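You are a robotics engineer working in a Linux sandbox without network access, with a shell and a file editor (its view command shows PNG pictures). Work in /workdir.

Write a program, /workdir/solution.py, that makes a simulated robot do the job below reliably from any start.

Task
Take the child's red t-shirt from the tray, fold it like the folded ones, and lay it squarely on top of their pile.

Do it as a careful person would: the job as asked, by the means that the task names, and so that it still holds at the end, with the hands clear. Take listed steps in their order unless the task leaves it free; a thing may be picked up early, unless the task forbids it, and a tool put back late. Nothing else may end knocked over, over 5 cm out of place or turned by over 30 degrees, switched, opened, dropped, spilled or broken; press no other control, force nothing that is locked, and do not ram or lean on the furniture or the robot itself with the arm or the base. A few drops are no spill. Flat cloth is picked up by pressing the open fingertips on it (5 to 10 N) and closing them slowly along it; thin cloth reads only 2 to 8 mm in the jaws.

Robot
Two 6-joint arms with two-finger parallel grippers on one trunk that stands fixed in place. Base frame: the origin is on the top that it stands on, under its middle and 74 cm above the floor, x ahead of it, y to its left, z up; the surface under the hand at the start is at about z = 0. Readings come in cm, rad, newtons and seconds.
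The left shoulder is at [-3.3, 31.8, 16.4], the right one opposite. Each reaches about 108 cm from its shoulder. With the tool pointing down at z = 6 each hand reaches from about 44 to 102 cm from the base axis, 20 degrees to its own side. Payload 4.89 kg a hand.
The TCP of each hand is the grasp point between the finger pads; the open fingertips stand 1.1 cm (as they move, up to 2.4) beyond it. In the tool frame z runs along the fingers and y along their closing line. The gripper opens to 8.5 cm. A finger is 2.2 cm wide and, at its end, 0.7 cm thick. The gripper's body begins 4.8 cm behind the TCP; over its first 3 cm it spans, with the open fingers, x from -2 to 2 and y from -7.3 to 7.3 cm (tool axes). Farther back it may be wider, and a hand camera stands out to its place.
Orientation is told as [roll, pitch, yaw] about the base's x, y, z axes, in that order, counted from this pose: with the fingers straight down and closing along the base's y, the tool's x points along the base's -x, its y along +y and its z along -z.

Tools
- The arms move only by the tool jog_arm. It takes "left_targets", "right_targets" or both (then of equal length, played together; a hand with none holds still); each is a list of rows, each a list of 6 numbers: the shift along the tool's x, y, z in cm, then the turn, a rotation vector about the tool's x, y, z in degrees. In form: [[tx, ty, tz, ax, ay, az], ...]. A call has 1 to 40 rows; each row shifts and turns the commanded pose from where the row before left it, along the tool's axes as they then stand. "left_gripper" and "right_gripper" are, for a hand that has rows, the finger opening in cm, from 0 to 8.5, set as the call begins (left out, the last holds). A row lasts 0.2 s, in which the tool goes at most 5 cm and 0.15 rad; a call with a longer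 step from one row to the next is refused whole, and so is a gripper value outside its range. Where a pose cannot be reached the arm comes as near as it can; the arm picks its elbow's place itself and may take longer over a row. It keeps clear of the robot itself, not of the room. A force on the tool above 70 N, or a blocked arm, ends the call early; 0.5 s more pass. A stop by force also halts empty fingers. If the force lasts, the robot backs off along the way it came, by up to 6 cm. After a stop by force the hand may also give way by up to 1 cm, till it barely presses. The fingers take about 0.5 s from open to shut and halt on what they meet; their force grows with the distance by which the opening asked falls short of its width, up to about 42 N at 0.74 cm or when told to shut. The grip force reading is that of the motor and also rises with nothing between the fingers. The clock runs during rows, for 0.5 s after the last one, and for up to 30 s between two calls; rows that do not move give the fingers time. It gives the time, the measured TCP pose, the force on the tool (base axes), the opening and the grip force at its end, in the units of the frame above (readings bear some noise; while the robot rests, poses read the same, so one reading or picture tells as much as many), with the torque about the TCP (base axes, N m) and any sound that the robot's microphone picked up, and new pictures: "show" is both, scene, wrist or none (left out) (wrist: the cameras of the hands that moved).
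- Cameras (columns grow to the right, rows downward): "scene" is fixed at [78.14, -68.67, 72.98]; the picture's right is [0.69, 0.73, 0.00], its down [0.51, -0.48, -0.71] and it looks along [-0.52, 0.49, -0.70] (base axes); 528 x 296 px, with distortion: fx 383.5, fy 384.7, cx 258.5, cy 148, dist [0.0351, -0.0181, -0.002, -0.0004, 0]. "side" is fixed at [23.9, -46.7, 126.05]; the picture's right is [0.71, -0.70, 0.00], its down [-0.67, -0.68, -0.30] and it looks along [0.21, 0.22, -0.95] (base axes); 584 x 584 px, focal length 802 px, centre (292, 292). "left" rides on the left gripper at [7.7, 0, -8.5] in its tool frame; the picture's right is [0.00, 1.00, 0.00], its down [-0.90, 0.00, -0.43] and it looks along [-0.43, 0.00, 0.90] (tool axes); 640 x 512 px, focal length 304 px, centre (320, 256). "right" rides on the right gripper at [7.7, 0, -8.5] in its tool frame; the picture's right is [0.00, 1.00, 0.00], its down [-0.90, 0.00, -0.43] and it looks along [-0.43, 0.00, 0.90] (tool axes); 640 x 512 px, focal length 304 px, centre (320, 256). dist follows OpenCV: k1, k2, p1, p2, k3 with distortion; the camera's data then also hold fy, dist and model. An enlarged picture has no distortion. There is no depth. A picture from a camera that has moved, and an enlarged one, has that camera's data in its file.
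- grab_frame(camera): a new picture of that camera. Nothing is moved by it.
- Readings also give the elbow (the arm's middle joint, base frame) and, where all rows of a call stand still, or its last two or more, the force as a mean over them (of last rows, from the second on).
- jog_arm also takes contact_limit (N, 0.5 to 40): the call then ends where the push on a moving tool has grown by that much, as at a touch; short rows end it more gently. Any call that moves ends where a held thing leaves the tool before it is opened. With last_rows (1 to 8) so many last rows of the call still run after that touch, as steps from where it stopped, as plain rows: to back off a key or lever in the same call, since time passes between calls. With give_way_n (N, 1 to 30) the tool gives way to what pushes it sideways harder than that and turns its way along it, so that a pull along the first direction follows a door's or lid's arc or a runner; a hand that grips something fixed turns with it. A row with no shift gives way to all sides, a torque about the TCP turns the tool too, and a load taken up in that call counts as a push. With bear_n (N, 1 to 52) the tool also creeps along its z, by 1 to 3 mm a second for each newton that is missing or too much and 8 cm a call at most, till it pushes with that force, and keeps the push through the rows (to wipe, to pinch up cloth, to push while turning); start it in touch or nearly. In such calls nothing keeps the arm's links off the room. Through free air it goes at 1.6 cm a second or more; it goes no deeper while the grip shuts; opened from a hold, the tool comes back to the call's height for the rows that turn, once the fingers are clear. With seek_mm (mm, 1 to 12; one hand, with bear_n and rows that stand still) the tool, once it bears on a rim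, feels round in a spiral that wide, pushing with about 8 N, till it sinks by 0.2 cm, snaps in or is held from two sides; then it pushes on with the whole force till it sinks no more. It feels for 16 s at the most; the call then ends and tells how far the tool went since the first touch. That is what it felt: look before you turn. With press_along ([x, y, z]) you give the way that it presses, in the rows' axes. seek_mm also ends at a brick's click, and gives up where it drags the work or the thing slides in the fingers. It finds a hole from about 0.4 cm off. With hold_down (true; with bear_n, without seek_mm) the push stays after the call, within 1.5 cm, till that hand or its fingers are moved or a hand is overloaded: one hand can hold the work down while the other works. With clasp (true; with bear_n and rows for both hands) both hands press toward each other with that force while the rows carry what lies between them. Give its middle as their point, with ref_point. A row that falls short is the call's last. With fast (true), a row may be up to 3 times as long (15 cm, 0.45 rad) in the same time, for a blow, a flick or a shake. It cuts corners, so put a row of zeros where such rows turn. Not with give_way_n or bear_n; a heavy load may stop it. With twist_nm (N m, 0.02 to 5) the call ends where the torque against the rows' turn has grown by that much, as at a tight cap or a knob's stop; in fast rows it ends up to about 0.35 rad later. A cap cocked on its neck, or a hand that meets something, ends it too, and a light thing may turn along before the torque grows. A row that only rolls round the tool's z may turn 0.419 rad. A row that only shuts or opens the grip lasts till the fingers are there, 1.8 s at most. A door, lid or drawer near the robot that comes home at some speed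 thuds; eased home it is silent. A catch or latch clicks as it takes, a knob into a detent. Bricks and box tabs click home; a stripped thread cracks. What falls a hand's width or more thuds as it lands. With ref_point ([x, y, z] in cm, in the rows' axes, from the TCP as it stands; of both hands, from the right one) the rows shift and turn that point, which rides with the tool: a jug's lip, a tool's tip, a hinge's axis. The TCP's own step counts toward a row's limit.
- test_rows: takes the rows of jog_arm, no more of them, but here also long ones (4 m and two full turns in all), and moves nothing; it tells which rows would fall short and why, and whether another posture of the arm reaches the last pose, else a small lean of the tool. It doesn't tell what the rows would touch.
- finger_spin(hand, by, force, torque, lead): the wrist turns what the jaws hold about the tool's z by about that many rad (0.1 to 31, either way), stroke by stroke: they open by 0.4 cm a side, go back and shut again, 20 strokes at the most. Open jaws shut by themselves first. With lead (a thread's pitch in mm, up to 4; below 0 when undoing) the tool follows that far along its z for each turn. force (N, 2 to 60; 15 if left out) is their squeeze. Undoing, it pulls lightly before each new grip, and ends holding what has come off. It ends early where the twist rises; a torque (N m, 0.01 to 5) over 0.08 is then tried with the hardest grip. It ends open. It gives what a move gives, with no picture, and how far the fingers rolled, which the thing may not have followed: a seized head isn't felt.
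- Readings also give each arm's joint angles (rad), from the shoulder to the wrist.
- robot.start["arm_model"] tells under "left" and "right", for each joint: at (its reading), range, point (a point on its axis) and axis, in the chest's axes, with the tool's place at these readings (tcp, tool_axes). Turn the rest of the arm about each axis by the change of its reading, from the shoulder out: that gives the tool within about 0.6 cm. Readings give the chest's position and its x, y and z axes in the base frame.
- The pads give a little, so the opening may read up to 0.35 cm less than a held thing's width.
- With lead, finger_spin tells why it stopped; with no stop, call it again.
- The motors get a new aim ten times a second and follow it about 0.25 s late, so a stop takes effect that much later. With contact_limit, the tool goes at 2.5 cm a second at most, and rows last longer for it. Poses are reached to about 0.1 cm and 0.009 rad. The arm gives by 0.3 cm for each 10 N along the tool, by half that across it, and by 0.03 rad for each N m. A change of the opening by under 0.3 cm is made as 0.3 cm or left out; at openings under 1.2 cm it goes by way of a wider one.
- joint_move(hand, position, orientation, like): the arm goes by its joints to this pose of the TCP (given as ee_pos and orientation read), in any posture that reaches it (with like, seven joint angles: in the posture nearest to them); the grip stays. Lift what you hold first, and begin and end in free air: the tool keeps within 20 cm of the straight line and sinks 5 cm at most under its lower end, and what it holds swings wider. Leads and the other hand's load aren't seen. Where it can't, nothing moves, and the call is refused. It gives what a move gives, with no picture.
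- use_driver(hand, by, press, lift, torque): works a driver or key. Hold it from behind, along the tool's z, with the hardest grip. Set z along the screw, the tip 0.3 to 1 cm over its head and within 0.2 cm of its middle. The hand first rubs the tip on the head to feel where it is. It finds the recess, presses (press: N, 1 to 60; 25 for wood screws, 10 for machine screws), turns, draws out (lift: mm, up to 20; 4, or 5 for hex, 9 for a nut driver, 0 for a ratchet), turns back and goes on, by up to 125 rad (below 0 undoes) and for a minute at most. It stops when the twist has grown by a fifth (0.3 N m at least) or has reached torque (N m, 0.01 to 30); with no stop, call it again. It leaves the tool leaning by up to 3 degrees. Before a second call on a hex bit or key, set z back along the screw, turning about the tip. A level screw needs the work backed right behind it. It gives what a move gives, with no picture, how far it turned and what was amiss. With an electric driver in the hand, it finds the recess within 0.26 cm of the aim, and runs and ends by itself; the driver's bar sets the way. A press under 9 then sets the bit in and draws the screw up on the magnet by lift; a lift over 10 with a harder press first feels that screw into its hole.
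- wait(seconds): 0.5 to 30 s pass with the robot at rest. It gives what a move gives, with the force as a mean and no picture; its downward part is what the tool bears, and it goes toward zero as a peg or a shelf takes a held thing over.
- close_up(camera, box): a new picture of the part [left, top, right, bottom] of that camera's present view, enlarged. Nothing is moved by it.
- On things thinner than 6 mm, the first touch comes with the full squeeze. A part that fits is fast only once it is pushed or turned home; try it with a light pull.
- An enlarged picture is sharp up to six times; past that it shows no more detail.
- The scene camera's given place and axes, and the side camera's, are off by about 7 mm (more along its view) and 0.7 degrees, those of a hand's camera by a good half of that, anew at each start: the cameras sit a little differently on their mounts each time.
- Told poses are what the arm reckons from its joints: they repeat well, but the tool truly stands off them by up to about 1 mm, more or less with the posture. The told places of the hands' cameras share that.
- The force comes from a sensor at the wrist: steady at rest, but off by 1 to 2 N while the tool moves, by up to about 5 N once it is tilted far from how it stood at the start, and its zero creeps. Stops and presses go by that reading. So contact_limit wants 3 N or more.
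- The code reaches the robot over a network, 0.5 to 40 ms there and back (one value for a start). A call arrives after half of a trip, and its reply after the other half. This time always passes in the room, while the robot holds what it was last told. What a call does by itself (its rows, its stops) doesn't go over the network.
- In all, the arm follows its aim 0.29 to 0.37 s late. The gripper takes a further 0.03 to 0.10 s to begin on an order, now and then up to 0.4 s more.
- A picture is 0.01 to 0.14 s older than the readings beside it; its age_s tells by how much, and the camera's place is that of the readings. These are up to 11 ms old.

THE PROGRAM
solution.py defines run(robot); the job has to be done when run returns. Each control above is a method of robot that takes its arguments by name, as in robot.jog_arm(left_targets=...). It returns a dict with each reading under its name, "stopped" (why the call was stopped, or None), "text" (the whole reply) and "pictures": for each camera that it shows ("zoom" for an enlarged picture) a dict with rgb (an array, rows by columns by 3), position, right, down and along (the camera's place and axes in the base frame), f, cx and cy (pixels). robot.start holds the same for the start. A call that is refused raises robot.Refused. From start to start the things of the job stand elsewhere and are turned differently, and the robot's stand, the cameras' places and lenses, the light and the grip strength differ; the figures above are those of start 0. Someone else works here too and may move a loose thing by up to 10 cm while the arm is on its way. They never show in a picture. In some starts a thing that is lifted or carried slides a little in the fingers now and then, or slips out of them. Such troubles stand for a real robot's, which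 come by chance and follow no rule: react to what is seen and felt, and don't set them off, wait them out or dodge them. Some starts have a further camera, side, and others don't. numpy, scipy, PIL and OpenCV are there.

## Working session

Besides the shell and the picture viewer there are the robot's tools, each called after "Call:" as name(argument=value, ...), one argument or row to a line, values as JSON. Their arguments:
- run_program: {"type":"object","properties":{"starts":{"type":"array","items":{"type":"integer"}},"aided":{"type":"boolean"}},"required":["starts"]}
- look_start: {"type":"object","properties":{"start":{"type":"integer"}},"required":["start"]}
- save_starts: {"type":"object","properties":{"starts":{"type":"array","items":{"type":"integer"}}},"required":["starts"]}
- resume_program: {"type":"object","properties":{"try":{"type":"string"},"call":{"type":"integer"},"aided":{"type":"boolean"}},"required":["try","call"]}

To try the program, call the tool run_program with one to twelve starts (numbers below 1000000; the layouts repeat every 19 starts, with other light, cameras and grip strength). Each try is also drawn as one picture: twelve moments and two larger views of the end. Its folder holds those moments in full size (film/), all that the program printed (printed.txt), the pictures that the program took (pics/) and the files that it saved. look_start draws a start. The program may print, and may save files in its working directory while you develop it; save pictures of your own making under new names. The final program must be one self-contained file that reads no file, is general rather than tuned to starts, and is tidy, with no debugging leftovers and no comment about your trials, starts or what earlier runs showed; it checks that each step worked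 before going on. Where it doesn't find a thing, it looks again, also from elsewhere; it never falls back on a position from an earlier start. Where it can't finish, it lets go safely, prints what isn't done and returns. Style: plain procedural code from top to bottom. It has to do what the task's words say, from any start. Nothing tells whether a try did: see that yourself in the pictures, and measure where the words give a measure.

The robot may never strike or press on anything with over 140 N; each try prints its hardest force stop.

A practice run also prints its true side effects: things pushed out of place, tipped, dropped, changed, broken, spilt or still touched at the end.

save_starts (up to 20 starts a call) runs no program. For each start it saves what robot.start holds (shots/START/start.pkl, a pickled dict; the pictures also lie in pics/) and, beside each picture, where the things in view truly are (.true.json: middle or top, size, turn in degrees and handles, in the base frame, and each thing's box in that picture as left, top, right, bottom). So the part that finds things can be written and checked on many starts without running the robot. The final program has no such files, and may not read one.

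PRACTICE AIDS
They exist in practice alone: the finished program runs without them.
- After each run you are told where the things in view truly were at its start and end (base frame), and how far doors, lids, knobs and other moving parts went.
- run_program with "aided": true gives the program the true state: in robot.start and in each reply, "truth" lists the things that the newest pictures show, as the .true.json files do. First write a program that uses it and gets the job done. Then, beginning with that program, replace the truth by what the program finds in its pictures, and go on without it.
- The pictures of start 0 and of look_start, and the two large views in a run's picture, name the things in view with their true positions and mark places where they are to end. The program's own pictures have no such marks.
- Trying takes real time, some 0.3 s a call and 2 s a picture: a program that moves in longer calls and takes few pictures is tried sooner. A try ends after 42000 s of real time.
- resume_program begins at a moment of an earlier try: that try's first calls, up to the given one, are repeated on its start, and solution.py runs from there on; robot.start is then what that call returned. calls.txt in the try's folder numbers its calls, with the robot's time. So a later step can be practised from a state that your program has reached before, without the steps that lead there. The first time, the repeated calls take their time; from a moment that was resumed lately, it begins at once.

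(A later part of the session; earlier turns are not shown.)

```bash
cd /workdir; cat dev/p2_look.py dev/p3_find.py dev/p35_shirt.py
```

```text
# ---------------------------------------------------------------- looking

def camera_pose(tcp, axes):
    return tcp + axes @ CAMERA_PLACE, CAMERA_AXES @ np.swapaxes(axes, -1, -2)


def to_pixels(eye, axes, points, focal=FOCAL, middle=PICTURE_MIDDLE):
    local = (points - eye[..., None, :]) @ np.swapaxes(axes, -1, -2)
    return focal * local[..., :2] / np.maximum(local[..., 2:], 1e-3) + middle


def in_sight(hand, q, other_q, points):
    """Which of the points the hand's camera sees, past its fingers, the arms and the mast."""
    eye, axes = camera_pose(*tool_pose(hand, q))
    column, row = np.moveaxis(to_pixels(eye, axes, points), -1, 0)
    aside = np.abs(column - PICTURE_MIDDLE[0])
    seen = (aside < 315) & (row > 4) & ((row < 296) | (aside < 80) & (row < 440))
    rays = (*np.broadcast_arrays(eye[..., None, None, :], points[:, None, :]), np.zeros(1))
    for starts, ends, radii in (pick(links(hand, q), slice(0, 6)), links(OTHER[hand], other_q), MAST):
        seen &= gap(rays, (starts[..., None, :, :], ends[..., None, :, :], radii)) > 0
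    return seen


def shown(view, places, z=0.0):
    return in_sight(view["hand"], view["q"], view["other_q"], raised(places, z))


def sample(view, layer, places, z=0.0):
    """The values of one of the view's layers at these places."""
    pixels = to_pixels(view["eye"], view["axes"], raised(places, z), *view["lens"])
    return ndimage.map_coordinates(view[layer], np.moveaxis(pixels[..., ::-1], -1, 0), order=1, mode="nearest")


def take_picture(hand, close_up_of=None):
    """A picture with its camera's place. Its layers for red and for yellow are near 0 on wood or white."""
    if close_up_of is None:
        picture = world["robot"].grab_frame(camera=hand)["pictures"][hand]
    else:
        middle = to_pixels(*camera_pose(*pose(hand)), close_up_of[None])[0].clip(80, 2 * PICTURE_MIDDLE - 81)
        box = np.r_[middle - 80, middle + 80].astype(int).tolist()
        picture = world["robot"].close_up(camera=hand, box=box)["pictures"]["zoom"]
    axes = np.array([picture["right"], picture["down"], picture["along"]], float)
    red, green, blue = np.moveaxis(cv2.GaussianBlur(picture["rgb"].astype("f4"), (0, 0), 0.8) + 4, -1, 0)
    hue, light = np.log(red * blue / green ** 2), np.log(red * green * blue) / 3
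    return {"red": hue, "yellow": -hue * np.exp(light) / 160, "warmth": np.log(red / blue), "brown": red - blue,
            "light": light, "eye": picture["position"] + world["offsets"][hand] @ axes, "axes": axes,
            "lens": (picture["f"], np.array([picture["cx"], picture["cy"]])),
            "hand": hand, "q": joints(hand), "other_q": joints(OTHER[hand])}


def calibrate(hand):
    """Note how far the hand's camera sits off its told place, from two pictures that are half a turn apart."""
    eye = np.array([32.0, -8.0 * MIRROR[hand], 52.0])
    axes = leaning(np.arange(16) * np.pi / 8, np.arcsin(-CAMERA_AXES[2, 0]), 0, 0)
    q = joints_for(hand, eye - axes @ CAMERA_PLACE, axes).reshape(2, 8, 6)
    cost = np.nan_to_num(crowding(clearance(hand, q, PARKED)) + np.abs(q[..., 5]), nan=999).sum(0)
    views = []
    for goal in q[:, cost.argmin()]:
        travel({hand: goal, OTHER[hand]: PARKED})
        views.append(take_picture(hand))
    lights = [sample(view, "light", square(eye[:2], 16, 0.2)) for view in views]
    details = [ndimage.gaussian_filter(light, 1) - ndimage.gaussian_filter(light, 6) for light in lights]
    fits = cv2.matchTemplate(details[1], details[0][20:-20, 20:-20], cv2.TM_CCOEFF_NORMED)
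    shift = 0.2 * (np.array(np.unravel_index(fits.argmax(), fits.shape)) - 20)
    print("   calibrate", hand, (shift / 2).round(2), fits.max().round(2))  # DEV
    if fits.max() > 0.25:
        world["offsets"][hand] = views[0]["axes"] @ raised(shift / 2, 0)


def viewpoint(places, avoid):
    """The hand and both arms' joint angles for a view of these places from well above, and not from those to avoid."""
    middle = (places.min(0) + places.max(0)) / 2
    offsets = [radius * direction(angle) for radius in (9, 18, 30, 45) for angle in np.arange(8) * np.pi / 4]
    eyes = np.array([raised(middle + offset, z) for offset in [0] + offsets for z in (46, 54, 62)])
    aims = unit(raised(middle, 0) - eyes)
    slants = Rotation.from_rotvec(np.cross(-UP, aims) / np.sinc(np.arccos(-aims[:, 2:]) / np.pi)).as_matrix()
    rolls = leaning(np.arange(16) * np.pi / 8, 0.2, 0, 0)
    axes = (slants[:, None] @ rolls).reshape(-1, 3, 3)
    eyes = eyes.repeat(len(rolls), 0)
    slant_cost = 14 * (length(eyes[:, :2] - middle) / eyes[:, 2]) ** 2 + 0.03 * eyes[:, 2]
    slant_cost += sum(20 * (length(eyes - eye) < 14) for eye in avoid)
    choices = []
    for hand in HANDS:
        q = joints_for(hand, eyes - axes @ CAMERA_PLACE, axes)
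        for other_q in (joints(OTHER[hand]), PARKED):
            cost = slant_cost + crowding(clearance(hand, q, other_q)) + 0.8 * np.abs(q - joints(hand)).max(1)
            cost += 0.8 * np.abs(other_q - joints(OTHER[hand])).max()
            fit = np.flatnonzero(cost < 100)
            cost = cost[fit] + 60 * (~in_sight(hand, q[fit], other_q, raised(places, 0))).mean(1)
            choices += [(cost[k], hand, q[fit[k]], other_q) for k in np.argsort(cost)[:1]]
    if not choices:
        raise Setback("no camera can be brought to look")
    _, hand, q, other_q = min(choices, key=lambda choice: choice[0])
    return hand, {hand: q, OTHER[hand]: other_q}


def disc(middle, radius):
    """Some places that stand for a round patch."""
    return middle + np.concatenate([share * radius * direction(np.arange(count) * 2 * np.pi / count)
                                    for share, count in ((0, 1), (0.55, 7), (1, 16))])


# ---------------------------------------------------------------- finding the table, the tray and the pile

def frame(middle, along, size=(0.0, 0.0)):
    """A level frame or box. Its first coordinate runs along, its second one to the left of that."""
    along = unit(np.asarray(along, float))
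    return {"middle": np.asarray(middle, float), "along": along, "axes": np.array([along, leftward(along)]),
            "size": np.asarray(size, float)}


def to_frame(box, places):
    return (places - box["middle"]) @ box["axes"].T


def from_frame(box, local):
    return box["middle"] + np.asarray(local, float) @ box["axes"]


def depth_in(box, places):
    """How far the places are inside the box; below 0 outside it."""
    out = np.abs(to_frame(box, places)) - box["size"] / 2
    return -np.minimum(out.max(-1), 0) - length(np.maximum(out, 0))


def angle_between(first, second):
    return wrap(heading(second["along"]) - heading(first["along"]))


def turned(box, toward):
    """The same box, with the one of its four directions that points most nearly this way as its first."""
    quarters = int(np.rint(wrap(heading(toward) - heading(box["along"])) / (np.pi / 2)))
    return frame(box["middle"], direction(heading(box["along"]) + quarters * np.pi / 2), np.roll(box["size"], quarters))


def square(middle, half, cell):
    """A square grid of places."""
    marks = np.arange(-half, half + cell / 2, cell)
    return middle + np.stack(np.meshgrid(marks, marks, indexing="ij"), -1)


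def fit_box(places, scores, seed, cell):
    """The rectangle round the seed in which the scores of the places have the greatest sum."""
    jitter = np.random.default_rng(0).uniform(-0.5, 0.5, (scores.size, 2))
    cells, scores = (places.reshape(-1, 2) - seed) / cell + jitter, scores.ravel()
    zero = int(length(cells).max()) + 2
    best = -np.inf, None
    for angle in np.radians(np.arange(90)):
        box = frame(seed, direction(angle))
        bins = (cells @ box["axes"].T + zero).astype(int)
        bounds = np.full((2, 2), zero) + [-(zero // 8), zero // 8]
        for axis in (0, 1, 0, 1):
            between = (bins[:, 1 - axis] > bounds[1 - axis, 0]) & (bins[:, 1 - axis] <= bounds[1 - axis, 1])
            total = np.cumsum(np.bincount(bins[between, axis], scores[between], 2 * zero))
            bounds[axis] = total[:zero].argmin(), zero + total[zero:].argmax()
        gain = total[bounds[1, 1]] - total[bounds[1, 0]]
        if gain > best[0]:
            edges = (bounds + 1 - zero) * cell
            best = gain, frame(from_frame(box, edges.mean(1)), box["along"], edges[:, 1] - edges[:, 0])
    return best[1]


def find_table(views):
    """The table's top: the rectangle that is as brown as the wood on which the robot stands."""
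    places = square(0, 110, 1.0).reshape(-1, 2)
    stand = (np.abs(places[:, 0] - 6) < 16) & (np.abs(places[:, 1]) < 34)
    brown = np.full(len(places), -np.inf)
    for view in views:
        seen = shown(view, places) & (length(places - view["eye"][:2]) < 85)
        if (seen & stand).sum() > 100:
            values = sample(view, "brown", places)
            brown[seen] = np.maximum(brown, values / np.median(values[seen & stand]))[seen]
    known = np.isfinite(brown)
    if not known.any():
        raise Setback("the table is not to be seen")
    divide = (1 + np.percentile(brown[known], 20)) / 2
    return fit_box(places, np.where(known, np.clip(5 * (brown - divide), -1, 1), -0.02), np.zeros(2), 1.0)


def find_patch(views, colour, z):
    """The middle of the largest red or yellow patch on the table; else None."""
    places = square(0, 110, 1.0)
    on_table = depth_in(world["table"], places) > 0
    best = 60, None
    for view in views:
        mask = on_table & (sample(view, colour, places, z) > 0.25)
        mask[mask] = shown(view, places[mask], z)
        labels, count = ndimage.label(ndimage.binary_opening(mask, iterations=2))
        for label in range(1, count + 1):
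            if (labels == label).sum() > best[0]:
                best = (labels == label).sum(), places[labels == label].mean(0)
    return best[1]


def find_tray(view, seed):
    """The tray's rim: the box round the seed that is paler than the wood next to it; else None."""
    places = square(seed, 30, 0.5)
    known = depth_in(world["table"], places) > 0
    known[known] = shown(view, places[known], TRAY_RIM)
    tan = sample(view, "warmth", places, TRAY_RIM) - 0.2 * sample(view, "light", places, TRAY_RIM)
    red, away = sample(view, "red", places, TRAY_RIM) > 0.15, length(places - seed)
    inner, outer = tan[known & ~red & (away < 12)], tan[known & ~red & (away > 22)]
    if min(len(inner), len(outer)) < 100 or np.median(outer) - np.median(inner) < 0.08:
        return None
    tan = np.where(red & (away < 15), np.median(inner), np.where(known, tan, np.median(outer)))
    return fit_box(places, ndimage.gaussian_filter(tan, 7) - tan - 0.01, seed, 0.5)


def find_board(view, guess):
    """The board under the pile: the outline about the guess that is most plainly paler inside than out, and how plainly."""
    marks = np.linspace(-0.44, 0.44, 9)
    rim = np.concatenate([(0.5 + 1j * marks) * 1j ** quarter for quarter in range(4)])
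    rim, outs = rim.real * BOARD[0] + 1j * rim.imag * BOARD[1], 1j ** np.arange(4).repeat(len(marks))
    view = dict(view, tan=view["warmth"] - 0.2 * view["light"])
    middle, angle = guess["middle"], heading(guess["along"])
    for step, count in ((1.0, 11), (0.4, 4), (0.15, 4)):
        middles, angles = square(middle, step * count, step).reshape(-1, 2), angle + 0.06 * step * np.arange(-count, count + 1)
        edges = np.exp(1j * angles)[:, None, None] * (rim + np.outer((1, -1), outs) * (0.25 + 0.6 * step))
        tan = sample(view, "tan", middles[:, None, None, None] + np.stack([edges.real, edges.imag], -1), BOARD_HEIGHT)
        fits = np.clip((tan[:, :, 0] - tan[:, :, 1]) / 0.2, -0.3, 1).mean(-1)
        place, turn = np.unravel_index(fits.argmax(), fits.shape)
        middle, angle = middles[place], angles[turn]
    print("   board", middle.round(1), np.degrees(angle).round(1), fits.max().round(2))  # DEV
    return fits.max(), frame(middle, direction(angle), BOARD)


def seams(view, places, z):
    """How strongly fine dark lines show at the places of a grid with cells of 0.2 cm."""
    light = sample(view, "light", places, z)
    return ndimage.gaussian_filter(ndimage.grey_closing(light, size=7) - light, 1)


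def find_pile(view):
    """The top shirt of the pile, pointing from its collar to its folded end; None if it is not in sight."""
    z = PILE_HEIGHT - 0.4
    seed = find_patch([view], "yellow", z)
    if seed is None:
        return None
    places = square(seed, 20, 0.25)
    hue = sample(view, "red", places, z)
    divide = (np.median(hue[length(places - seed) < 6]) + np.median(hue[length(places - seed) > 17])) / 2
    box = fit_box(places, np.clip(12 * (divide - hue), -1, 1), seed, 0.25)
    if not shown(view, from_frame(box, square(0, 0.5, 0.25).reshape(-1, 2) * box["size"]), z).all():
        return None
    ends = [turned(box, direction(heading(box["along"]) + quarter * np.pi / 2)) for quarter in range(4)]
    box = max(ends, key=lambda end: seams(view, from_frame(
        end, square([4.6 - end["size"][0] / 2, 0], 3.2, 0.2)), z).mean())
    collar, rounding = 0.9, 1.4
    return frame(from_frame(box, (-collar / 2, 0)), box["along"], box["size"] + (collar + rounding, rounding))


# ---------------------------------------------------------------- finding the shirt

def find_shirt(view, z):
    """The shirt's cells, its outline and which of the outline is in sight; None if it is not there."""
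    seed = find_patch([view], "red", z)
    if seed is None:
        return None
    places = square(seed, 48, 0.25)
    red, light = sample(view, "red", places, z) > RED, sample(view, "light", places, z)
    depth = depth_in(world["table"], places)
    red &= (depth > 0) | (depth > -5) & (light > np.median(light[red & (depth > 0)]) - 0.5)
    labels, _ = ndimage.label(ndimage.binary_opening(red, iterations=2))
    mask = ndimage.binary_fill_holes(labels == 1 + np.bincount(labels.ravel(), minlength=2)[1:].argmax())
    if not mask.any():
        return None
    cells, outline = places[mask], places[mask & ~ndimage.binary_erosion(mask)]
    clear = shown(view, outline + unit(outline - cells.mean(0)), z)
    return {"cells": cells, "outline": outline, "clear": clear, "places": places, "mask": mask, "z": z,
            "area": mask.sum() * 0.25 ** 2, "hand": view["hand"]}


def shirt_box(shirt):
    """The rectangle that the shirt fills best."""
    return fit_box(shirt["places"][::2, ::2], 2.0 * shirt["mask"][::2, ::2] - 1, shirt["cells"].mean(0), 0.5)


def extreme(places, toward):
    return places[(places @ toward).argmax()]


def tip_of(shirt, toward, radius=2.5):
    """The middle of the cloth that lies farthest out in a direction."""
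    reach = shirt["cells"] @ toward
    end = extreme(shirt["cells"], toward)
    return shirt["cells"][(reach > reach.max() - radius) & (length(shirt["cells"] - end) < 3 * radius)].mean(0)


def far_ends(shirt, across=None):
    """The shirt's two ends in about this direction, or else in that of its greatest length."""
    if across is None:
        directions = direction(np.radians(np.arange(180)))
        across = directions[np.ptp(shirt["outline"] @ directions.T, axis=0).argmax()]
    for _ in range(3):
        ends = np.array([tip_of(shirt, across), tip_of(shirt, -across)])
        across = unit(ends[0] - ends[1])
    return ends


def find_hem(shirt):
    """The direction in which the shirt's hem lies flat, with both its corners; None if it does not."""
    depth = 0.25 * (ndimage.distance_transform_edt(shirt["mask"]) - ndimage.distance_transform_edt(~shirt["mask"]))
    best = 0.9, None
    for angle, half in itertools.product(np.radians(np.arange(0, 360, 6)), (13, 15, 17)):
        edge = subdivide([(-14, -half - 1), (4, -half), (4, half), (-14, half + 1)], (9, 15, 9))
        inward = 2 * leftward(unit(np.gradient(edge, axis=0)))
        bands = from_frame(frame((0, 0), direction(angle)), [edge + inward, edge - inward])
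        cells = (shirt["cells"][::37, None, None] + bands - shirt["places"][0, 0]) / 0.25
        cloth = ndimage.map_coordinates(depth.clip(-1, 1), np.moveaxis(cells, -1, 0), order=0, mode="nearest")
        fit = (cloth[:, 0] - cloth[:, 1]).mean(1).max() / 2
        if fit > best[0] and shirt["area"] > BODY.prod() / 2:
            best = fit, direction(angle)
    print("   hem?", best)  # DEV
    return best[1]


def corners_toward(shirt, down):
    """Places just inside the two corners that lie in this direction, the left one first."""
    return np.array([extreme(shirt["outline"], down + 0.6 * out) - 1.8 * down - 1.2 * out
                     for out in (leftward(down), -leftward(down))])


def find_body(shirt):
    """The frame of a shirt that is spread out, from its collar toward its hem; None if it is not spread out."""
    box = shirt_box(shirt)
    box = turned(box, box["axes"][box["size"].argmax()])
    if np.abs(box["size"] - BODY + (2.5, 0)).max() > 6:
        return None
    v, u = to_frame(box, shirt["cells"]).T
    box = turned(box, -box["along"] * np.sign(v[np.abs(u) > box["size"][1] / 2].sum() or 1))
    v = to_frame(box, shirt["outline"])[:, 0]
    return frame(from_frame(box, (v.min(), 0)), box["along"], (np.ptp(v), box["size"][1]))


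def centred(shirt, body):
    """The frame of the body, set on the line from the middle of the collar to the middle of the hem."""
    v = to_frame(body, shirt["cells"])[:, 0]
    collar, hem = shirt["cells"][v < 4].mean(0), shirt["cells"][v > body["size"][0] - 8].mean(0)
    return frame(collar - to_frame(body, collar)[0] * unit(hem - collar), hem - collar, body["size"])


def bundle_box(shirt, along):
    """The box of the folded shirt, which points about this way from its collar to its fold."""
    box = turned(shirt_box(shirt), along)
    collar, fold = to_frame(box, shirt["outline"])[:, 0].min(), box["size"][0] / 2
    print("   box", round(fold - collar, 1), box["size"][1], widths(box, shirt))  # DEV
    return frame(from_frame(box, ((collar + fold) / 2, 0)), box["along"], (fold - collar, box["size"][1]))


def side_grip(outline, side, part):
    """The place just inside a sleeve's end or a corner of the hem, in the frame of the body."""
    outline = outline[side * outline[:, 1] > 0]
    if part == "hem":
        v = extreme(outline, (1, side))[0] - 2.5
        return np.array([v, outline[np.abs(outline[:, 0] - v) < 0.5, 1].mean() - 0.9 * side])
    outline = outline[outline[:, 0] < 21]
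    end = extreme(outline, (0, side))
    return end + 1.8 * unit(outline[length(outline - end) < 4.5].mean(0) - end)


def lies_flat(shirt, body, slack):
    """Whether the body has its full size and its corners, and both sleeves show, give or take the slack."""
    v, u = to_frame(body, shirt["outline"]).T
    out = np.abs(u) - body["size"][1] / 2
    sleeves = [out[(side * u > 0) & (v < 20)].max(initial=0) for side in (1, -1)]
    corners = [(out + v - body["size"][0])[side * u > 0].max() for side in (1, -1)]
    print("   flat?", body["size"].round(1), np.round(sleeves, 1), np.round(corners, 1), np.abs(out[(v > 22) & (v < body["size"][0] - 5)]).max().round(1), shirt["area"])  # DEV
    return (np.all(np.abs(body["size"] - BODY) < 2.5 + slack) and min(sleeves) > 2 - slack and min(corners) > -5 - slack
            and np.abs(out[(v > 22) & (v < body["size"][0] - 5)]).max() < 2 + slack)


def shows_front(shirt, body):
    """Whether the deep neckline of the shirt's front is to be seen below the collar."""
    view = take_picture(shirt["hand"], raised(from_frame(body, (7, 0)), 0.5))
    grid = square(np.array([7.0, 0.0]), 7, 0.2)
    lines = seams(view, from_frame(body, grid + 0.1 * grid[..., 1:] ** 2 * (-1, 0)), 0.5)[:, 20:-20].mean(1)
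    v = grid[:, 0, 0]
    print("   neck", (1000 * lines[::2]).astype(int).tolist())  # DEV
    return lines[(v > 6) & (v < 9)].max() > 1.6 * lines[v > 9.5].max()


def track(body, known, outline):
    """The frame, moved so that the known places in it lie on the outline again."""
    tree = cKDTree(outline)
    for _ in range(40):
        placed = from_frame(body, known)
        distances, nearest = tree.query(placed)
        good = distances <= np.percentile(distances, 85)
        old, new = placed[good], outline[nearest[good]]
        turn = np.angle(np.vdot((old - old.mean(0)) @ (1, 1j), (new - new.mean(0)) @ (1, 1j)))
        middle = from_frame(frame(new.mean(0), direction(turn)), body["middle"] - old.mean(0))
        body = frame(middle, direction(heading(body["along"]) + turn), body["size"])
    return body
```

```bash
cd /workdir; cat /tmp/w/ex2.py; cat dev/t/t7.py | head -60; cat dev/x_log.py; cat dev/sumup.py; for r in runs/039_* runs/040_* runs/038_* runs/036_*; do echo $r $(grep -h "^carry" $r/log.txt | tr '\n' ' '); done
```

```text
import sys; sys.path.insert(0,'/workdir/dev/t')
from t7 import *
def world(k):
    setup(k%19)
    if k>=19:
        st=pickle.load(open(sorted(glob.glob(f'/workdir/runs/*_start{k}/state.pkl'))[-1],'rb')); S.world.update(table=st['table'],tray=st['tray'])
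if __name__=='__main__':
  for k in map(int,sys.argv[1:]):
    world(k); t=time.time(); rows=[]
    for sense in(1,-1):
        r,x=q(S.sites_for,'hem',sense)
        rows+=[(c,sense,s) for c,s in r]
    print(k,k%19,len(rows),'%.0fs'%(time.time()-t))
    for c,sense,site in sorted(rows,key=lambda r:r[0])[:5]:
        print('  ',sense,site['middle'],round(np.degrees(S.heading(site['along']))),'total %.0f outlook %.0f'%(c,site['outlook']),q(S.folding_cost,site)[1][14:],S.free_depth(S.from_frame(site,[(-28,20.5),(-28,-20.5),(0,16),(0,-16),(-42,7),(-42,-7)])).round(),S.free_depth(S.from_frame(site,[(v,s*16) for v in range(-38,1) for s in(1,-1)])).min().round(1),flush=True)
import sys,time,io,contextlib; sys.path.insert(0,'/workdir/dev')
from data import *
from mock import Mock
W=pickle.load(open('/workdir/dev/worlds.pkl','rb')); reach=pickle.load(open('/workdir/dev/reach.pkl','rb'))
def q(f,*a):
    b=io.StringIO()
    with contextlib.redirect_stdout(b):
        try: r=f(*a)
        except S.Setback as e: r=None; print('FAIL')
    x=b.getvalue()
    for k in ['np.float64','   option','   alone',"'",'[',']','(',')',',']: x=x.replace(k,'')
    return r,x.replace('left ','L').replace('right ','R').replace('\n',';')
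def folds(site):
    o=[]
    for s in(1,-1):
        for a,b,h in(((-30,20),(-30,-2),1.8),((-.7,15.3),(-2.2,3),1.2)):
            o.append(q(S.plan_fold,S.from_frame(site,[a[0],s*a[1]]),S.from_frame(site,[b[0],s*b[1]]),h)[1])
    o.append(q(S.plan_fold,S.from_frame(site,[-.5,0]),S.from_frame(site,[-34,0]),2.4)[1])
    B=S.frame(S.from_frame(site,[-29.7,0]),site['along'],(25,18)); o.append(' carry'+q(S.plan_carry,B,S.world['pile'])[1]); return ''.join(o)
def setup(lay):
    m=Mock(S,lay); S.world.update(W[lay],reach=reach); P=S.world['pile']=dict(W[lay]['pile']); S.world.update(trail={},sites={},keep_off=S.KEEP_OFF,setbacks=0,doubt=False,offsets=dict.fromkeys(S.HANDS,np.zeros(3))); return m
if __name__=='__main__':
  for lay in map(int,sys.argv[1:]):
    setup(lay); first=S.frame((-46,30),S.direction(np.radians(135)))
    for c,site in S.best_sites('hem',30.5,1)[:9]:
        o=S.pass_options('hem',S.from_frame(first,[(0,15),(0,-15)]),30.5,{1:[(c,site)]})
        t=time.time(); x=q(S.best_pass,'hem',o[:1])[1]; t1=time.time()
        print(lay,x,folds(site),round(t1-t,1),round(time.time()-t1,1))


def widths(F, shirt):
    q = to_frame(F, shirt["outline"]); lo, hi = q[:, 0].min(), q[:, 0].max(); o = []
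    for v in lo + (hi - lo) * np.array([.1, .25, .4, .55, .7, .85, .95]):
        k = abs(q[:, 0] - v) < .4
        if k.any(): o.append('%.1f/%.1f' % (q[k, 1].min(), q[k, 1].max()))
    return ' '.join(o) + ' v %.1f %.1f' % (lo, hi)


def dev_start(robot):
    import builtins, time, pickle, glob, os
    log = open('log.txt', 'w', buffering=1); t0 = time.time()
    def say(*a):
        builtins.print('%5.1f %4d' % (world.get("reading", {}).get("time_s", 0), time.time() - t0), *a, file=log)
        if not str(a[0]).startswith((' ', 'pass', 'fold', 'carry')): builtins.print(*a)
    G = globals(); G['print'] = say
    real_take, real_jog, views = take_picture, jog, []
    def take(*a):
        v = real_take(*a); views.append({k: v[k] for k in ('eye', 'axes', 'lens', 'hand', 'q', 'other_q')})
        pickle.dump(dict(views=views, **{k: world.get(k) for k in ('table', 'tray', 'pile')}), open('state.pkl', 'wb'))
        f = sorted(glob.glob('pics/*.png'))[-1:]
        if f and not a[1:]:
            os.makedirs('keep', exist_ok=True); cv2.imwrite('keep/' + f[0][5:-3] + 'jpg', cv2.imread(f[0]), [1, 93]); os.system('cp %sjson keep/' % f[0][:-3])
        return v
    def jog2(rows, grip=None, **o):
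        s = real_jog(rows, grip, **o)
        if s and 'contact_limit' not in o: say('   STOP', s)
        if 'out of reach' in world['reading']['text']: say('   REACH', [l for l in world['reading']['text'].splitlines() if 'reach' in l], *[joints(h).round(3).tolist() for h in HANDS])
        return s
    G['take_picture'], G['jog'] = take, jog2
#!/usr/bin/env python3
# sumup.py RUNPREFIX... : one line per try from its log
import sys,glob,re
for pre in sys.argv[1:]:
  for r in sorted(glob.glob('/workdir/runs/'+pre+'*')):
    try: L=open(r+'/log.txt').read().splitlines()
    except OSError: continue
    g=lambda k:[l for l in L if k in l]
    o=[r.split('/')[-1],'passes %d'%len(g(' pass ')),'retry %d'%len(g('Trying'))]
    if g(' result '):
        c=re.findall(r'[-\d.]+',g(' carry ')[-1].split('carry')[1]); x=[float(k) for k in re.findall(r'-?[\d.]+',g(' result ')[-1].split('result')[1])]
        u=x[:-2]; o+=['bundle %s x %s'%(c[1],c[2]),'u %.1f %.1f (w %.1f, fold end %.1f)'%(min(u),max(u),max(u)-min(u),u[-3]-u[-4]),'v %.1f %.1f (l %.1f)'%(*x[-2:],x[-1]-x[-2]),'mid %.1f'%((x[-1]+x[-2])/2),'lays %d'%len(g(' result '))]
    print(*o,*[l[11:] for l in g('Not done')],sep=' | ')
runs/039_start632
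runs/039_start635
runs/039_start645
runs/039_start651
runs/039_start654
runs/039_start664
runs/040_start627
runs/040_start629
runs/040_start631
runs/040_start641
runs/040_start673
runs/040_start683
runs/038_start609
runs/038_start613
runs/038_start614
runs/038_start621
runs/038_start623
runs/038_start626
runs/036_start570
runs/036_start572
runs/036_start574
runs/036_start578
runs/036_start584
runs/036_start588
```

```bash
cd /workdir; for r in runs/03[3-9]_* runs/040_*; do n=${r##*start}; echo $r L$((n%19)) $(grep -h " carry " $r/log.txt | awk '{print $4}' | tr '\n' ' ') "| slides" $(grep -c " slide " $r/log.txt) "|" $(grep -h " pass hem" $r/log.txt | tail -1| sed 's/.*hem -\?1 \[/[/' ); done; python dev/sumup.py 033 035 036 038 039 040
```

```text
runs/033_start532 L0 3.3 | slides 2 | [24. -6.] -170
runs/033_start533 L1 12.0 | slides 2 | [20. 20.] 105
runs/033_start536 L4 0.0 | slides 2 | [18. -4.] 145
runs/033_start537 L5 | slides 0 | [ 38. -46.] -65
runs/033_start540 L8 4.3 | slides 2 | [ 26. -22.] -140
runs/033_start550 L18 | slides 0 | [ 36. -42.] -60
runs/034_start515 L2 | slides 11 |
runs/034_start516 L3 | slides 9 |
runs/034_start519 L6 | slides 11 |
runs/034_start520 L7 | slides 9 |
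runs/034_start524 L11 | slides 8 |
runs/034_start526 L13 | slides 10 |
runs/035_start553 L2 30.1 | slides 8 | [-22. 2.] -45
runs/035_start554 L3 33.2 | slides 9 | [-20. 4.] -40
runs/035_start556 L5 45.5 | slides 0 | [54. -2.] 35
runs/035_start557 L6 23.4 | slides 10 | [-22. 2.] -35
runs/035_start565 L14 | slides 0 | [-54. 22.] 150
runs/035_start569 L18 | slides 0 |
runs/036_start570 L0 4.9 | slides 0 | [22. -6.] -170
runs/036_start572 L2 33.2 | slides 8 | [-22. 0.] -50
runs/036_start574 L4 4.5 | slides 0 | [18. -4.] 145
runs/036_start578 L8 9.0 | slides 0 | [ 26. -24.] -135
runs/036_start584 L14 31.8 | slides 7 | [-16. 4.] -25
runs/036_start588 L18 61.8 | slides 5 | [ 36. -42.] -60
runs/037_start589 L0 | slides 0 |
runs/037_start590 L1 22.4 | slides 10 | [58. -6.] 0
runs/037_start592 L3 | slides 0 | [-22. 4.] -45
runs/037_start593 L4 0.0 0.0 | slides 0 | [18. -4.] 145
runs/037_start598 L9 6.2 1.3 7.5 | slides 0 | [22. 6.] 165
runs/037_start599 L10 10.3 | slides 9 | [54. -2.] 0
runs/038_start609 L1 4.7 | slides 0 | [18. 6.] 155 area 981.8125
runs/038_start613 L5 42.6 | slides 0 | [ 38. -46.] -65 area 1319.1875
runs/038_start614 L6 31.3 | slides 12 | [-16. 6.] -20 area 905.6875
runs/038_start621 L13 32.6 | slides 11 | [-22. 0.] -50 area 912.25
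runs/038_start623 L15 1.8 | slides 0 | [16. -8.] 165 area 949.0625
runs/038_start626 L18 | slides 0 | [ 36. -42.] -60 area 910.0625
runs/039_start632 L5 19.2 | slides 15 | [52. 0.] 40 area 954.875
runs/039_start635 L8 24.2 | slides 0 | [ 26. -24.] -135 area 915.3125
runs/039_start645 L18 66.0 | slides 6 | [ 36. -42.] -60 area 919.6875
runs/039_start651 L5 41.3 | slides 0 | [52. 0.] 40 area 976.0
runs/039_start654 L8 59.9 | slides 0 | [ 40. -44.] -65 area 932.25
runs/039_start664 L18 67.5 | slides 6 | [ 36. -42.] -60 area 975.6875
runs/040_start627 L0 8.7 | slides 0 | [ 24. -12.] -155 area 994.125
runs/040_start629 L2 33.8 | slides 9 | [-22. 2.] -45 area 934.0625
runs/040_start631 L4 0.0 | slides 0 | [18. -2.] 140 area 1003.8125
runs/040_start641 L14 26.5 | slides 8 | [-20. 0.] -40 area 943.0625
runs/040_start673 L8 74.2 59.8 10.1 57.1 | slides 0 | [ 40. -44.] -65 area 999.875
runs/040_start683 L18 27.4 | slides 7 | [ 36. -42.] -60 area 967.9375
033_start532 | passes 2 | retry 0 | bundle 22.8 x 18. | u -10.7 11.3 (w 22.0, fold end 19.2) | v -10.8 11.5 (l 22.3) | mid 0.3 | lays 1
033_start533 | passes 2 | retry 0 | bundle 23.1 x 18. | u -10.4 11.0 (w 21.4, fold end 18.1) | v -11.6 11.5 (l 23.1) | mid -0.0 | lays 1
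033_start536 | passes 2 | retry 0 | bundle 23.7 x 20. | u -10.1 11.1 (w 21.2, fold end 19.5) | v -11.6 12.2 (l 23.8) | mid 0.3 | lays 1
033_start537 | passes 5 | retry 0
033_start540 | passes 2 | retry 0 | bundle 23.2 x 18. | u -10.1 10.8 (w 20.9, fold end 17.5) | v -10.2 12.3 (l 22.5) | mid 1.1 | lays 1
033_start550 | passes 5 | retry 0
035_start553 | passes 3 | retry 0 | bundle 23.6 x 18.5 | u -10.3 11.2 (w 21.5, fold end 18.3) | v -11.2 12.0 (l 23.2) | mid 0.4 | lays 1
035_start554 | passes 5 | retry 0 | bundle 22.5 x 18. | u -10.1 11.1 (w 21.2, fold end 18.4) | v -10.5 12.2 (l 22.7) | mid 0.8 | lays 1
035_start556 | passes 2 | retry 0 | bundle 23.5 x 18. | u -10.3 10.8 (w 21.1, fold end 18.2) | v -11.3 12.8 (l 24.1) | mid 0.8 | lays 1
035_start557 | passes 3 | retry 0 | bundle 23.3 x 18. | u -9.5 10.2 (w 19.7, fold end 18.4) | v -11.3 11.4 (l 22.7) | mid 0.0 | lays 1
035_start565 | passes 3 | retry 0
035_start569 | passes 1 | retry 0
036_start570 | passes 2 | retry 0 | bundle 24.2 x 17.5 | u -9.2 10.1 (w 19.3, fold end 17.1) | v -11.1 13.0 (l 24.1) | mid 1.0 | lays 1
036_start572 | passes 3 | retry 0 | bundle 22.1 x 18. | u -9.2 10.5 (w 19.7, fold end 16.8) | v -10.8 11.2 (l 22.0) | mid 0.2 | lays 1
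036_start574 | passes 2 | retry 0 | bundle 22.4 x 17. | u -10.7 9.7 (w 20.4, fold end 17.4) | v -11.1 11.2 (l 22.3) | mid 0.0 | lays 1
036_start578 | passes 4 | retry 0 | bundle 23.7 x 18.5 | u -9.6 10.2 (w 19.8, fold end 18.7) | v -10.8 13.7 (l 24.5) | mid 1.4 | lays 1
036_start584 | passes 3 | retry 0 | bundle 24.4 x 16.5 | u -8.8 9.8 (w 18.6, fold end 17.7) | v -11.3 12.6 (l 23.9) | mid 0.6 | lays 1
036_start588 | passes 3 | retry 2 | bundle 23.2 x 17. | u -10.3 9.2 (w 19.5, fold end 17.5) | v -9.8 12.7 (l 22.5) | mid 1.4 | lays 1
038_start609 | passes 2 | retry 0 | bundle 21.2 x 17. | u -9.2 9.8 (w 19.0, fold end 17.1) | v -12.3 10.6 (l 22.9) | mid -0.9 | lays 1
038_start613 | passes 12 | retry 12 | bundle 21.8 x 18.5 | u -10.1 12.0 (w 22.1, fold end 18.8) | v -10.7 12.0 (l 22.7) | mid 0.7 | lays 1 |  Not done: folding the shirt and laying it on the pile, because neither hand has a way for the next fold.
038_start614 | passes 3 | retry 0 | bundle 22.6 x 17. | u -9.3 10.3 (w 19.6, fold end 16.4) | v -11.3 10.8 (l 22.1) | mid -0.2 | lays 1
038_start621 | passes 3 | retry 0 | bundle 23.3 x 17. | u -8.6 9.6 (w 18.2, fold end 17.3) | v -12.1 10.9 (l 23.0) | mid -0.6 | lays 1
038_start623 | passes 2 | retry 0 | bundle 22.8 x 18. | u -9.6 9.6 (w 19.2, fold end 18.5) | v -11.9 10.9 (l 22.8) | mid -0.5 | lays 1
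038_start626 | passes 10 | retry 12 | Not done: spreading the shirt, folding it and laying it on the pile, because the hands have no way to spread the shirt from where it lies.
039_start632 | passes 2 | retry 0 | bundle 21.7 x 17. | u -8.9 10.8 (w 19.7, fold end 17.0) | v -11.8 11.1 (l 22.9) | mid -0.4 | lays 1
039_start635 | passes 2 | retry 0 | bundle 23.4 x 16.5 | u -10.2 10.5 (w 20.7, fold end 17.3) | v -11.1 12.8 (l 23.9) | mid 0.9 | lays 1
039_start645 | passes 3 | retry 0 | bundle 22.9 x 18.5 | u -10.6 10.2 (w 20.8, fold end 18.0) | v -10.0 12.0 (l 22.0) | mid 1.0 | lays 1
039_start651 | passes 2 | retry 1 | bundle 21.4 x 17.5 | u -9.4 10.4 (w 19.8, fold end 16.8) | v -11.9 12.0 (l 23.9) | mid 0.0 | lays 1
039_start654 | passes 19 | retry 4 | bundle 23. x 17.5 | u -10.7 10.0 (w 20.7, fold end 17.0) | v -9.8 12.6 (l 22.4) | mid 1.4 | lays 1 | 5 Not done: spreading the shirt, folding it and laying it on the pile, because the shirt would not lie flat.
039_start664 | passes 3 | retry 0 | bundle 23.6 x 19. | u -10.3 9.7 (w 20.0, fold end 18.3) | v -11.0 12.0 (l 23.0) | mid 0.5 | lays 1
040_start627 | passes 2 | retry 0 | bundle 23.8 x 17. | u -8.6 10.1 (w 18.7, fold end 17.6) | v -12.2 11.2 (l 23.4) | mid -0.5 | lays 1
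040_start629 | passes 3 | retry 0 | bundle 23.3 x 17.5 | u -9.4 10.2 (w 19.6, fold end 17.8) | v -11.3 11.3 (l 22.6) | mid 0.0 | lays 1
040_start631 | passes 2 | retry 1 | bundle 23.9 x 17.5 | u -8.9 10.5 (w 19.4, fold end 17.1) | v -11.0 12.0 (l 23.0) | mid 0.5 | lays 1
040_start641 | passes 3 | retry 0 | bundle 23.1 x 17. | u -9.3 9.4 (w 18.7, fold end 17.6) | v -11.7 10.8 (l 22.5) | mid -0.4 | lays 1
040_start673 | passes 13 | retry 1 | bundle 23.2 x 18.5 | u -9.7 11.6 (w 21.3, fold end 19.1) | v -12.4 11.4 (l 23.8) | mid -0.5 | lays 4
040_start683 | passes 2 | retry 1 | bundle 23.8 x 18. | u -9.9 10.8 (w 20.7, fold end 18.8) | v -11.8 11.6 (l 23.4) | mid -0.1 | lays 1
```

```bash
cd /workdir; cat dev/data.py | head -30; grep -v "option\|apart\|hover\|folding" runs/040_start673/log.txt | cut -c1-220 | head -70
```

```text
import sys,pickle,glob,json,numpy as np,cv2
sys.path[:0]=['/workdir','/workdir/dev']
import solution as S
def views(lay):
    vs=pickle.load(open(glob.glob(f'/workdir/runs/01[45]_start{380+lay}/views.pkl')[0],'rb'))
    for v in vs:
        for k in('hue','warmth','light'): v[k]=v[k].astype('f4')
        v['lens']=(S.FOCAL,S.PICTURE_MIDDLE)
        v['red']=v['hue']; v['yellow']=-v['hue']*np.exp(v['light'])/160
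        im=rgb(v).astype('f4'); v['brown']=im[...,2]-im[...,0]
    return vs
def truth(lay):
    o={}
    for f in glob.glob(f'/workdir/shots/{lay}/pics/*.true.json')+glob.glob(f'/workdir/runs/005_start{lay}/pics/*.true.json'):
        for t in json.load(open(f))['things']:
            n=t['name']+(' low' if t['name']=='folded t-shirt' and t['centre'][2]<3 else ''); o[n]=t
    return o
def rgb(v):
    h,w,l=v['hue'],v['warmth'],v['light']; g=l-h/3; r=l+h/6+w/2; b=l+h/6-w/2
    return np.clip(np.exp(np.dstack([b,g,r]))-4,0,255).astype('u1')
def ortho(v,P,z=0):
    return cv2.remap(rgb(v),S.to_pixels(v['eye'],v['axes'],S.raised(P,z)).astype('f4'),None,cv2.INTER_CUBIC)
def patch(c,ang,half,sc):
    t=half-np.arange(int(2*half*sc))/sc; e=S.direction(ang); return c+t[:,None,None]*e+t[None,:,None]*S.leftward(e)
def sheet(ims,cols):
    ims=list(ims)
    while len(ims)%cols: ims.append(0*ims[0])
    cv2.imwrite('/tmp/m.png',np.vstack([np.hstack(ims[i:i+cols]) for i in range(0,len(ims),cols)]))
def label(im,s): cv2.putText(im,str(s),(3,14),0,.5,(0,0,0),3); cv2.putText(im,str(s),(3,14),0,.5,(0,255,0),1); return im
 14.9   32    calibrate left [-0.4 -0.2] 0.97
 32.8   61    calibrate right [0.3 0.2] 0.91
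 45.3   81    pile (array([17.8, 15.2]), array([22.8 , 19.15]), np.float64(69.0))
 48.4   87    hem? (0.9, None)
 48.4 1254    planned 130.1
 48.4 1254 pass sleeves 1 [[58.9, -24.7], [77.5, -30.8]] sleeves 1 [52.  4.] 50 area 278.0
 96.7 1488    pinch [('left', 0.36, [59.0, -24.7, 3.1], 1), ('right', 0.32, [78.2, -31.0, 3.2], 15)]
114.0 1941    hem? (np.float64(0.9669117647058824), array([-0.66913061, -0.74314483]))
114.0 1946    planned 111.7
114.0 1946 pass hem 1 [[47.2, -21.2], [27.4, -3.5]] hem 1 [ 40. -44.] -65 area 923.375
133.1 2109    pinch [('left', 0.29, [47.2, -21.2, 2.6], 0), ('right', 0.36, [27.6, -3.6, 2.8], 1)]
149.6 2413    flat? [43.5 32. ] [5.2 2.5] [-1.4 -2.2] 1.8 1355.1875
149.6 2414    neck [21, 16, 12, 18, 36, 41, 43, 67, 109, 80, 42, 39, 48, 41, 35, 32, 28, 26, 32, 39, 40, 35, 33, 32, 31, 32, 35, 43, 43, 35, 36, 41, 40, 35, 29, 26]
149.6 2415 fold [ 45.6 -13. ] [ 28.1 -21.2] ['left'] 1.0
149.6 2415    pull 1.0 1.0 None
165.9 2510    pinch [('left', 0.36, [45.6, -13.0, 2.7], 1)]
175.3 2612    sides 1 sleeve 8.9 -14.5/8.6 -19.5/8.5 -18.6/8.2 -16.3/8.3 -16.1/9.8 -15.8/14.2 -15.2/11.0 v 0.1 43.4
175.3 2612 fold [ 50.  -34.5] [ 43.7 -40.1] ['right'] 4.4
175.3 2612    pull 4.4 4.4 None
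193.7 2690    pinch [('right', 0.25, [50.1, -34.6, 2.7], 0)]
202.4 2760    sides 1 hem 9.4 -14.6/8.3 -19.5/8.2 -18.2/8.2 -16.2/8.3 -15.8/8.3 -15.3/8.1 -14.4/9.6 v 0.1 43.4
202.4 2760 fold [ 11.4 -24.7] [ 27.4 -17.2] ['left'] 5.1
202.4 2760    pull 5.1 5.1 None
222.6 2855    pinch [('left', 0.36, [11.5, -24.7, 2.8], 0)]
231.1 2983    sides -1 sleeve 9.0 -7.4/8.4 -7.5/8.2 -7.9/8.2 -8.6/8.4 -11.8/8.5 -14.5/8.2 -11.7/9.8 v -0.1 43.9
231.1 2983 fold [ 26.3 -46.6] [ 34.3 -44.5] ['right'] 28.4
231.1 2983    pull 28.4 28.4 None
247.6 3070    pinch [('right', 0.36, [26.7, -47.2, 2.9], 15)]
254.9 3182    sides -1 hem 9.7 -7.2/8.1 -7.3/8.3 -7.9/8.3 -8.6/8.4 -8.7/8.4 -8.4/8.0 -8.2/9.4 v 0.0 43.1
254.9 3182 fold [22.5 -9.2] [ 40.4 -46.2] ['left', 'right'] 31.9
254.9 3184    pull 31.9 31.9 None
282.2 3530    pinch [('left', 0.55, [28.0, -6.6, 2.9], 1), ('right', 0.29, [17.0, -11.9, 2.8], 0)]
292.9 3709    box 23.7 17.0 -7.7/7.1 -7.7/7.6 -8.9/8.4 -8.9/9.2 -8.7/9.3 -8.5/8.9 -8.4/9.0 v -12.7 11.0
292.9 3709    neat? [24.1 18.5] 0.85
296.2 3716    pile (array([17.7, 15.5]), array([23.05, 19.15]), np.float64(68.0))
296.2 3732 carry 74.2 [23.7 17. ]
330.1 3977    pinch [('left', 0.68, [39.3, -27.0, 3.2], 15), ('right', 0.8, [27.2, -32.6, 3.5], 15)]
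361.3 4390    result -8.9/7.1 -12.1/7.7 -11.4/8.9 -10.1/9.0 -9.3/9.0 -9.0/8.8 -8.7/8.3 v -11.3 12.4
361.3 4390    box 23.1 19.0 -10.1/9.1 -10.3/9.0 -9.7/10.0 -9.1/9.8 -9.0/9.3 -9.1/8.7 -5.5/7.9 v -12.3 11.9
361.3 4390    neat? [24.  20.6] 0.839
361.3 4392 carry 59.8 [23.1 19. ]
381.1 4447    REACH ['left hand out of reach, approached as far as the arm can: row 3 (row 3: the arm would meet the other arm; short by 0.8 cm and 0.07 rad)'] [0.232, -0.503, 2.564, 1.593, 1.607, -0.075] [0.944, 0.571, 
387.4 4666    pinch [('left', 0.68, [14.6, 27.2, 8.6], 27), ('right', 0.4, [29.3, 23.3, 7.3], 30)]
404.1 4999    result -12.3/10.1 -11.4/10.4 -10.3/9.9 -9.8/9.2 -9.0/8.4 -8.8/7.8 -2.4/7.7 v -12.5 12.5
404.1 4999    box 22.9 19.0 -11.6/9.9 -12.5/10.0 -10.8/9.9 -9.4/9.6 -8.4/9.6 -7.4/9.5 -7.1/9.6 v -11.9 11.6
404.1 4999    neat? [23.3 23.2] 0.808
404.1 4999 Starting over, because the folded shirt is not shaped like the others.
413.3 5019    hem? (0.9, None)
413.3 5027    planned 108.2
413.3 5027 pass sleeves 1 [[15.4, 27.7], [23.3, 2.5]] sleeves 1 [ 24. -32.] -105 area 432.875
444.9 5315    pinch [('left', 0.8, [15.7, 27.0, 8.0], 15), ('right', 0.68, [23.3, 2.5, 7.3], 0)]
461.9 5884    hem? (0.9, None)
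461.9 5897    planned 140.5
461.9 5897 pass hem 1 [[19.5, -19.1], [31.6, -23.0]] hem 1 [ 40. -44.] -65 area 452.5625
500.0 6052    pinch [('left', 0.32, [19.5, -19.2, 2.6], 0), ('right', 0.36, [32.5, -22.2, 2.9], 30)]
518.7 6379    hem? (0.9, None)
518.7 6382    planned 82.4
518.7 6382 pass hem 1 [[43.5, -12.7], [50.7, -39.3]] hem 1 [ 40. -44.] -65 area 766.3125
539.6 6622    pinch [('left', 0.36, [43.6, -12.7, 2.7], 1), ('right', 0.21, [50.9, -39.2, 2.8], 0)]
560.2 6922    flat? [43.5 28.5] [4.3 5.7] [-3.1 -3.4] 3.1 1190.1875
560.2 6922    hem? (np.float64(0.9853667824920481), array([-0.10452846,  0.9945219 ]))
560.2 6928    planned 111.4
560.2 6928 pass hem 1 [[16.8, -13.5], [39.7, -10.0]] hem -1 [ 16. -22.] -155 area 1190.1875
580.0 7043    pinch [('left', 0.36, [39.6, -10.0, 2.6], 0), ('right', 0.4, [16.9, -13.4, 2.8], 0)]
596.1 7258    flat? [43.3 31. ] [6.9 4.1] [-8.4 -0.4] 5.3 1270.875
596.1 7259    hem? (0.9, None)
596.1 7321    planned 115.5
596.1 7321 pass sleeves 1 [[9.2, -9.4], [48.9, -23.6]] sleeves 1 [52.  4.] 50 area 1270.875
643.2 7597    pinch [('left', 0.36, [9.2, -9.5, 2.6], 0), ('right', 0.47, [48.9, -23.6, 2.8], 0)]
654.1 7768    hem? (0.9, None)
```

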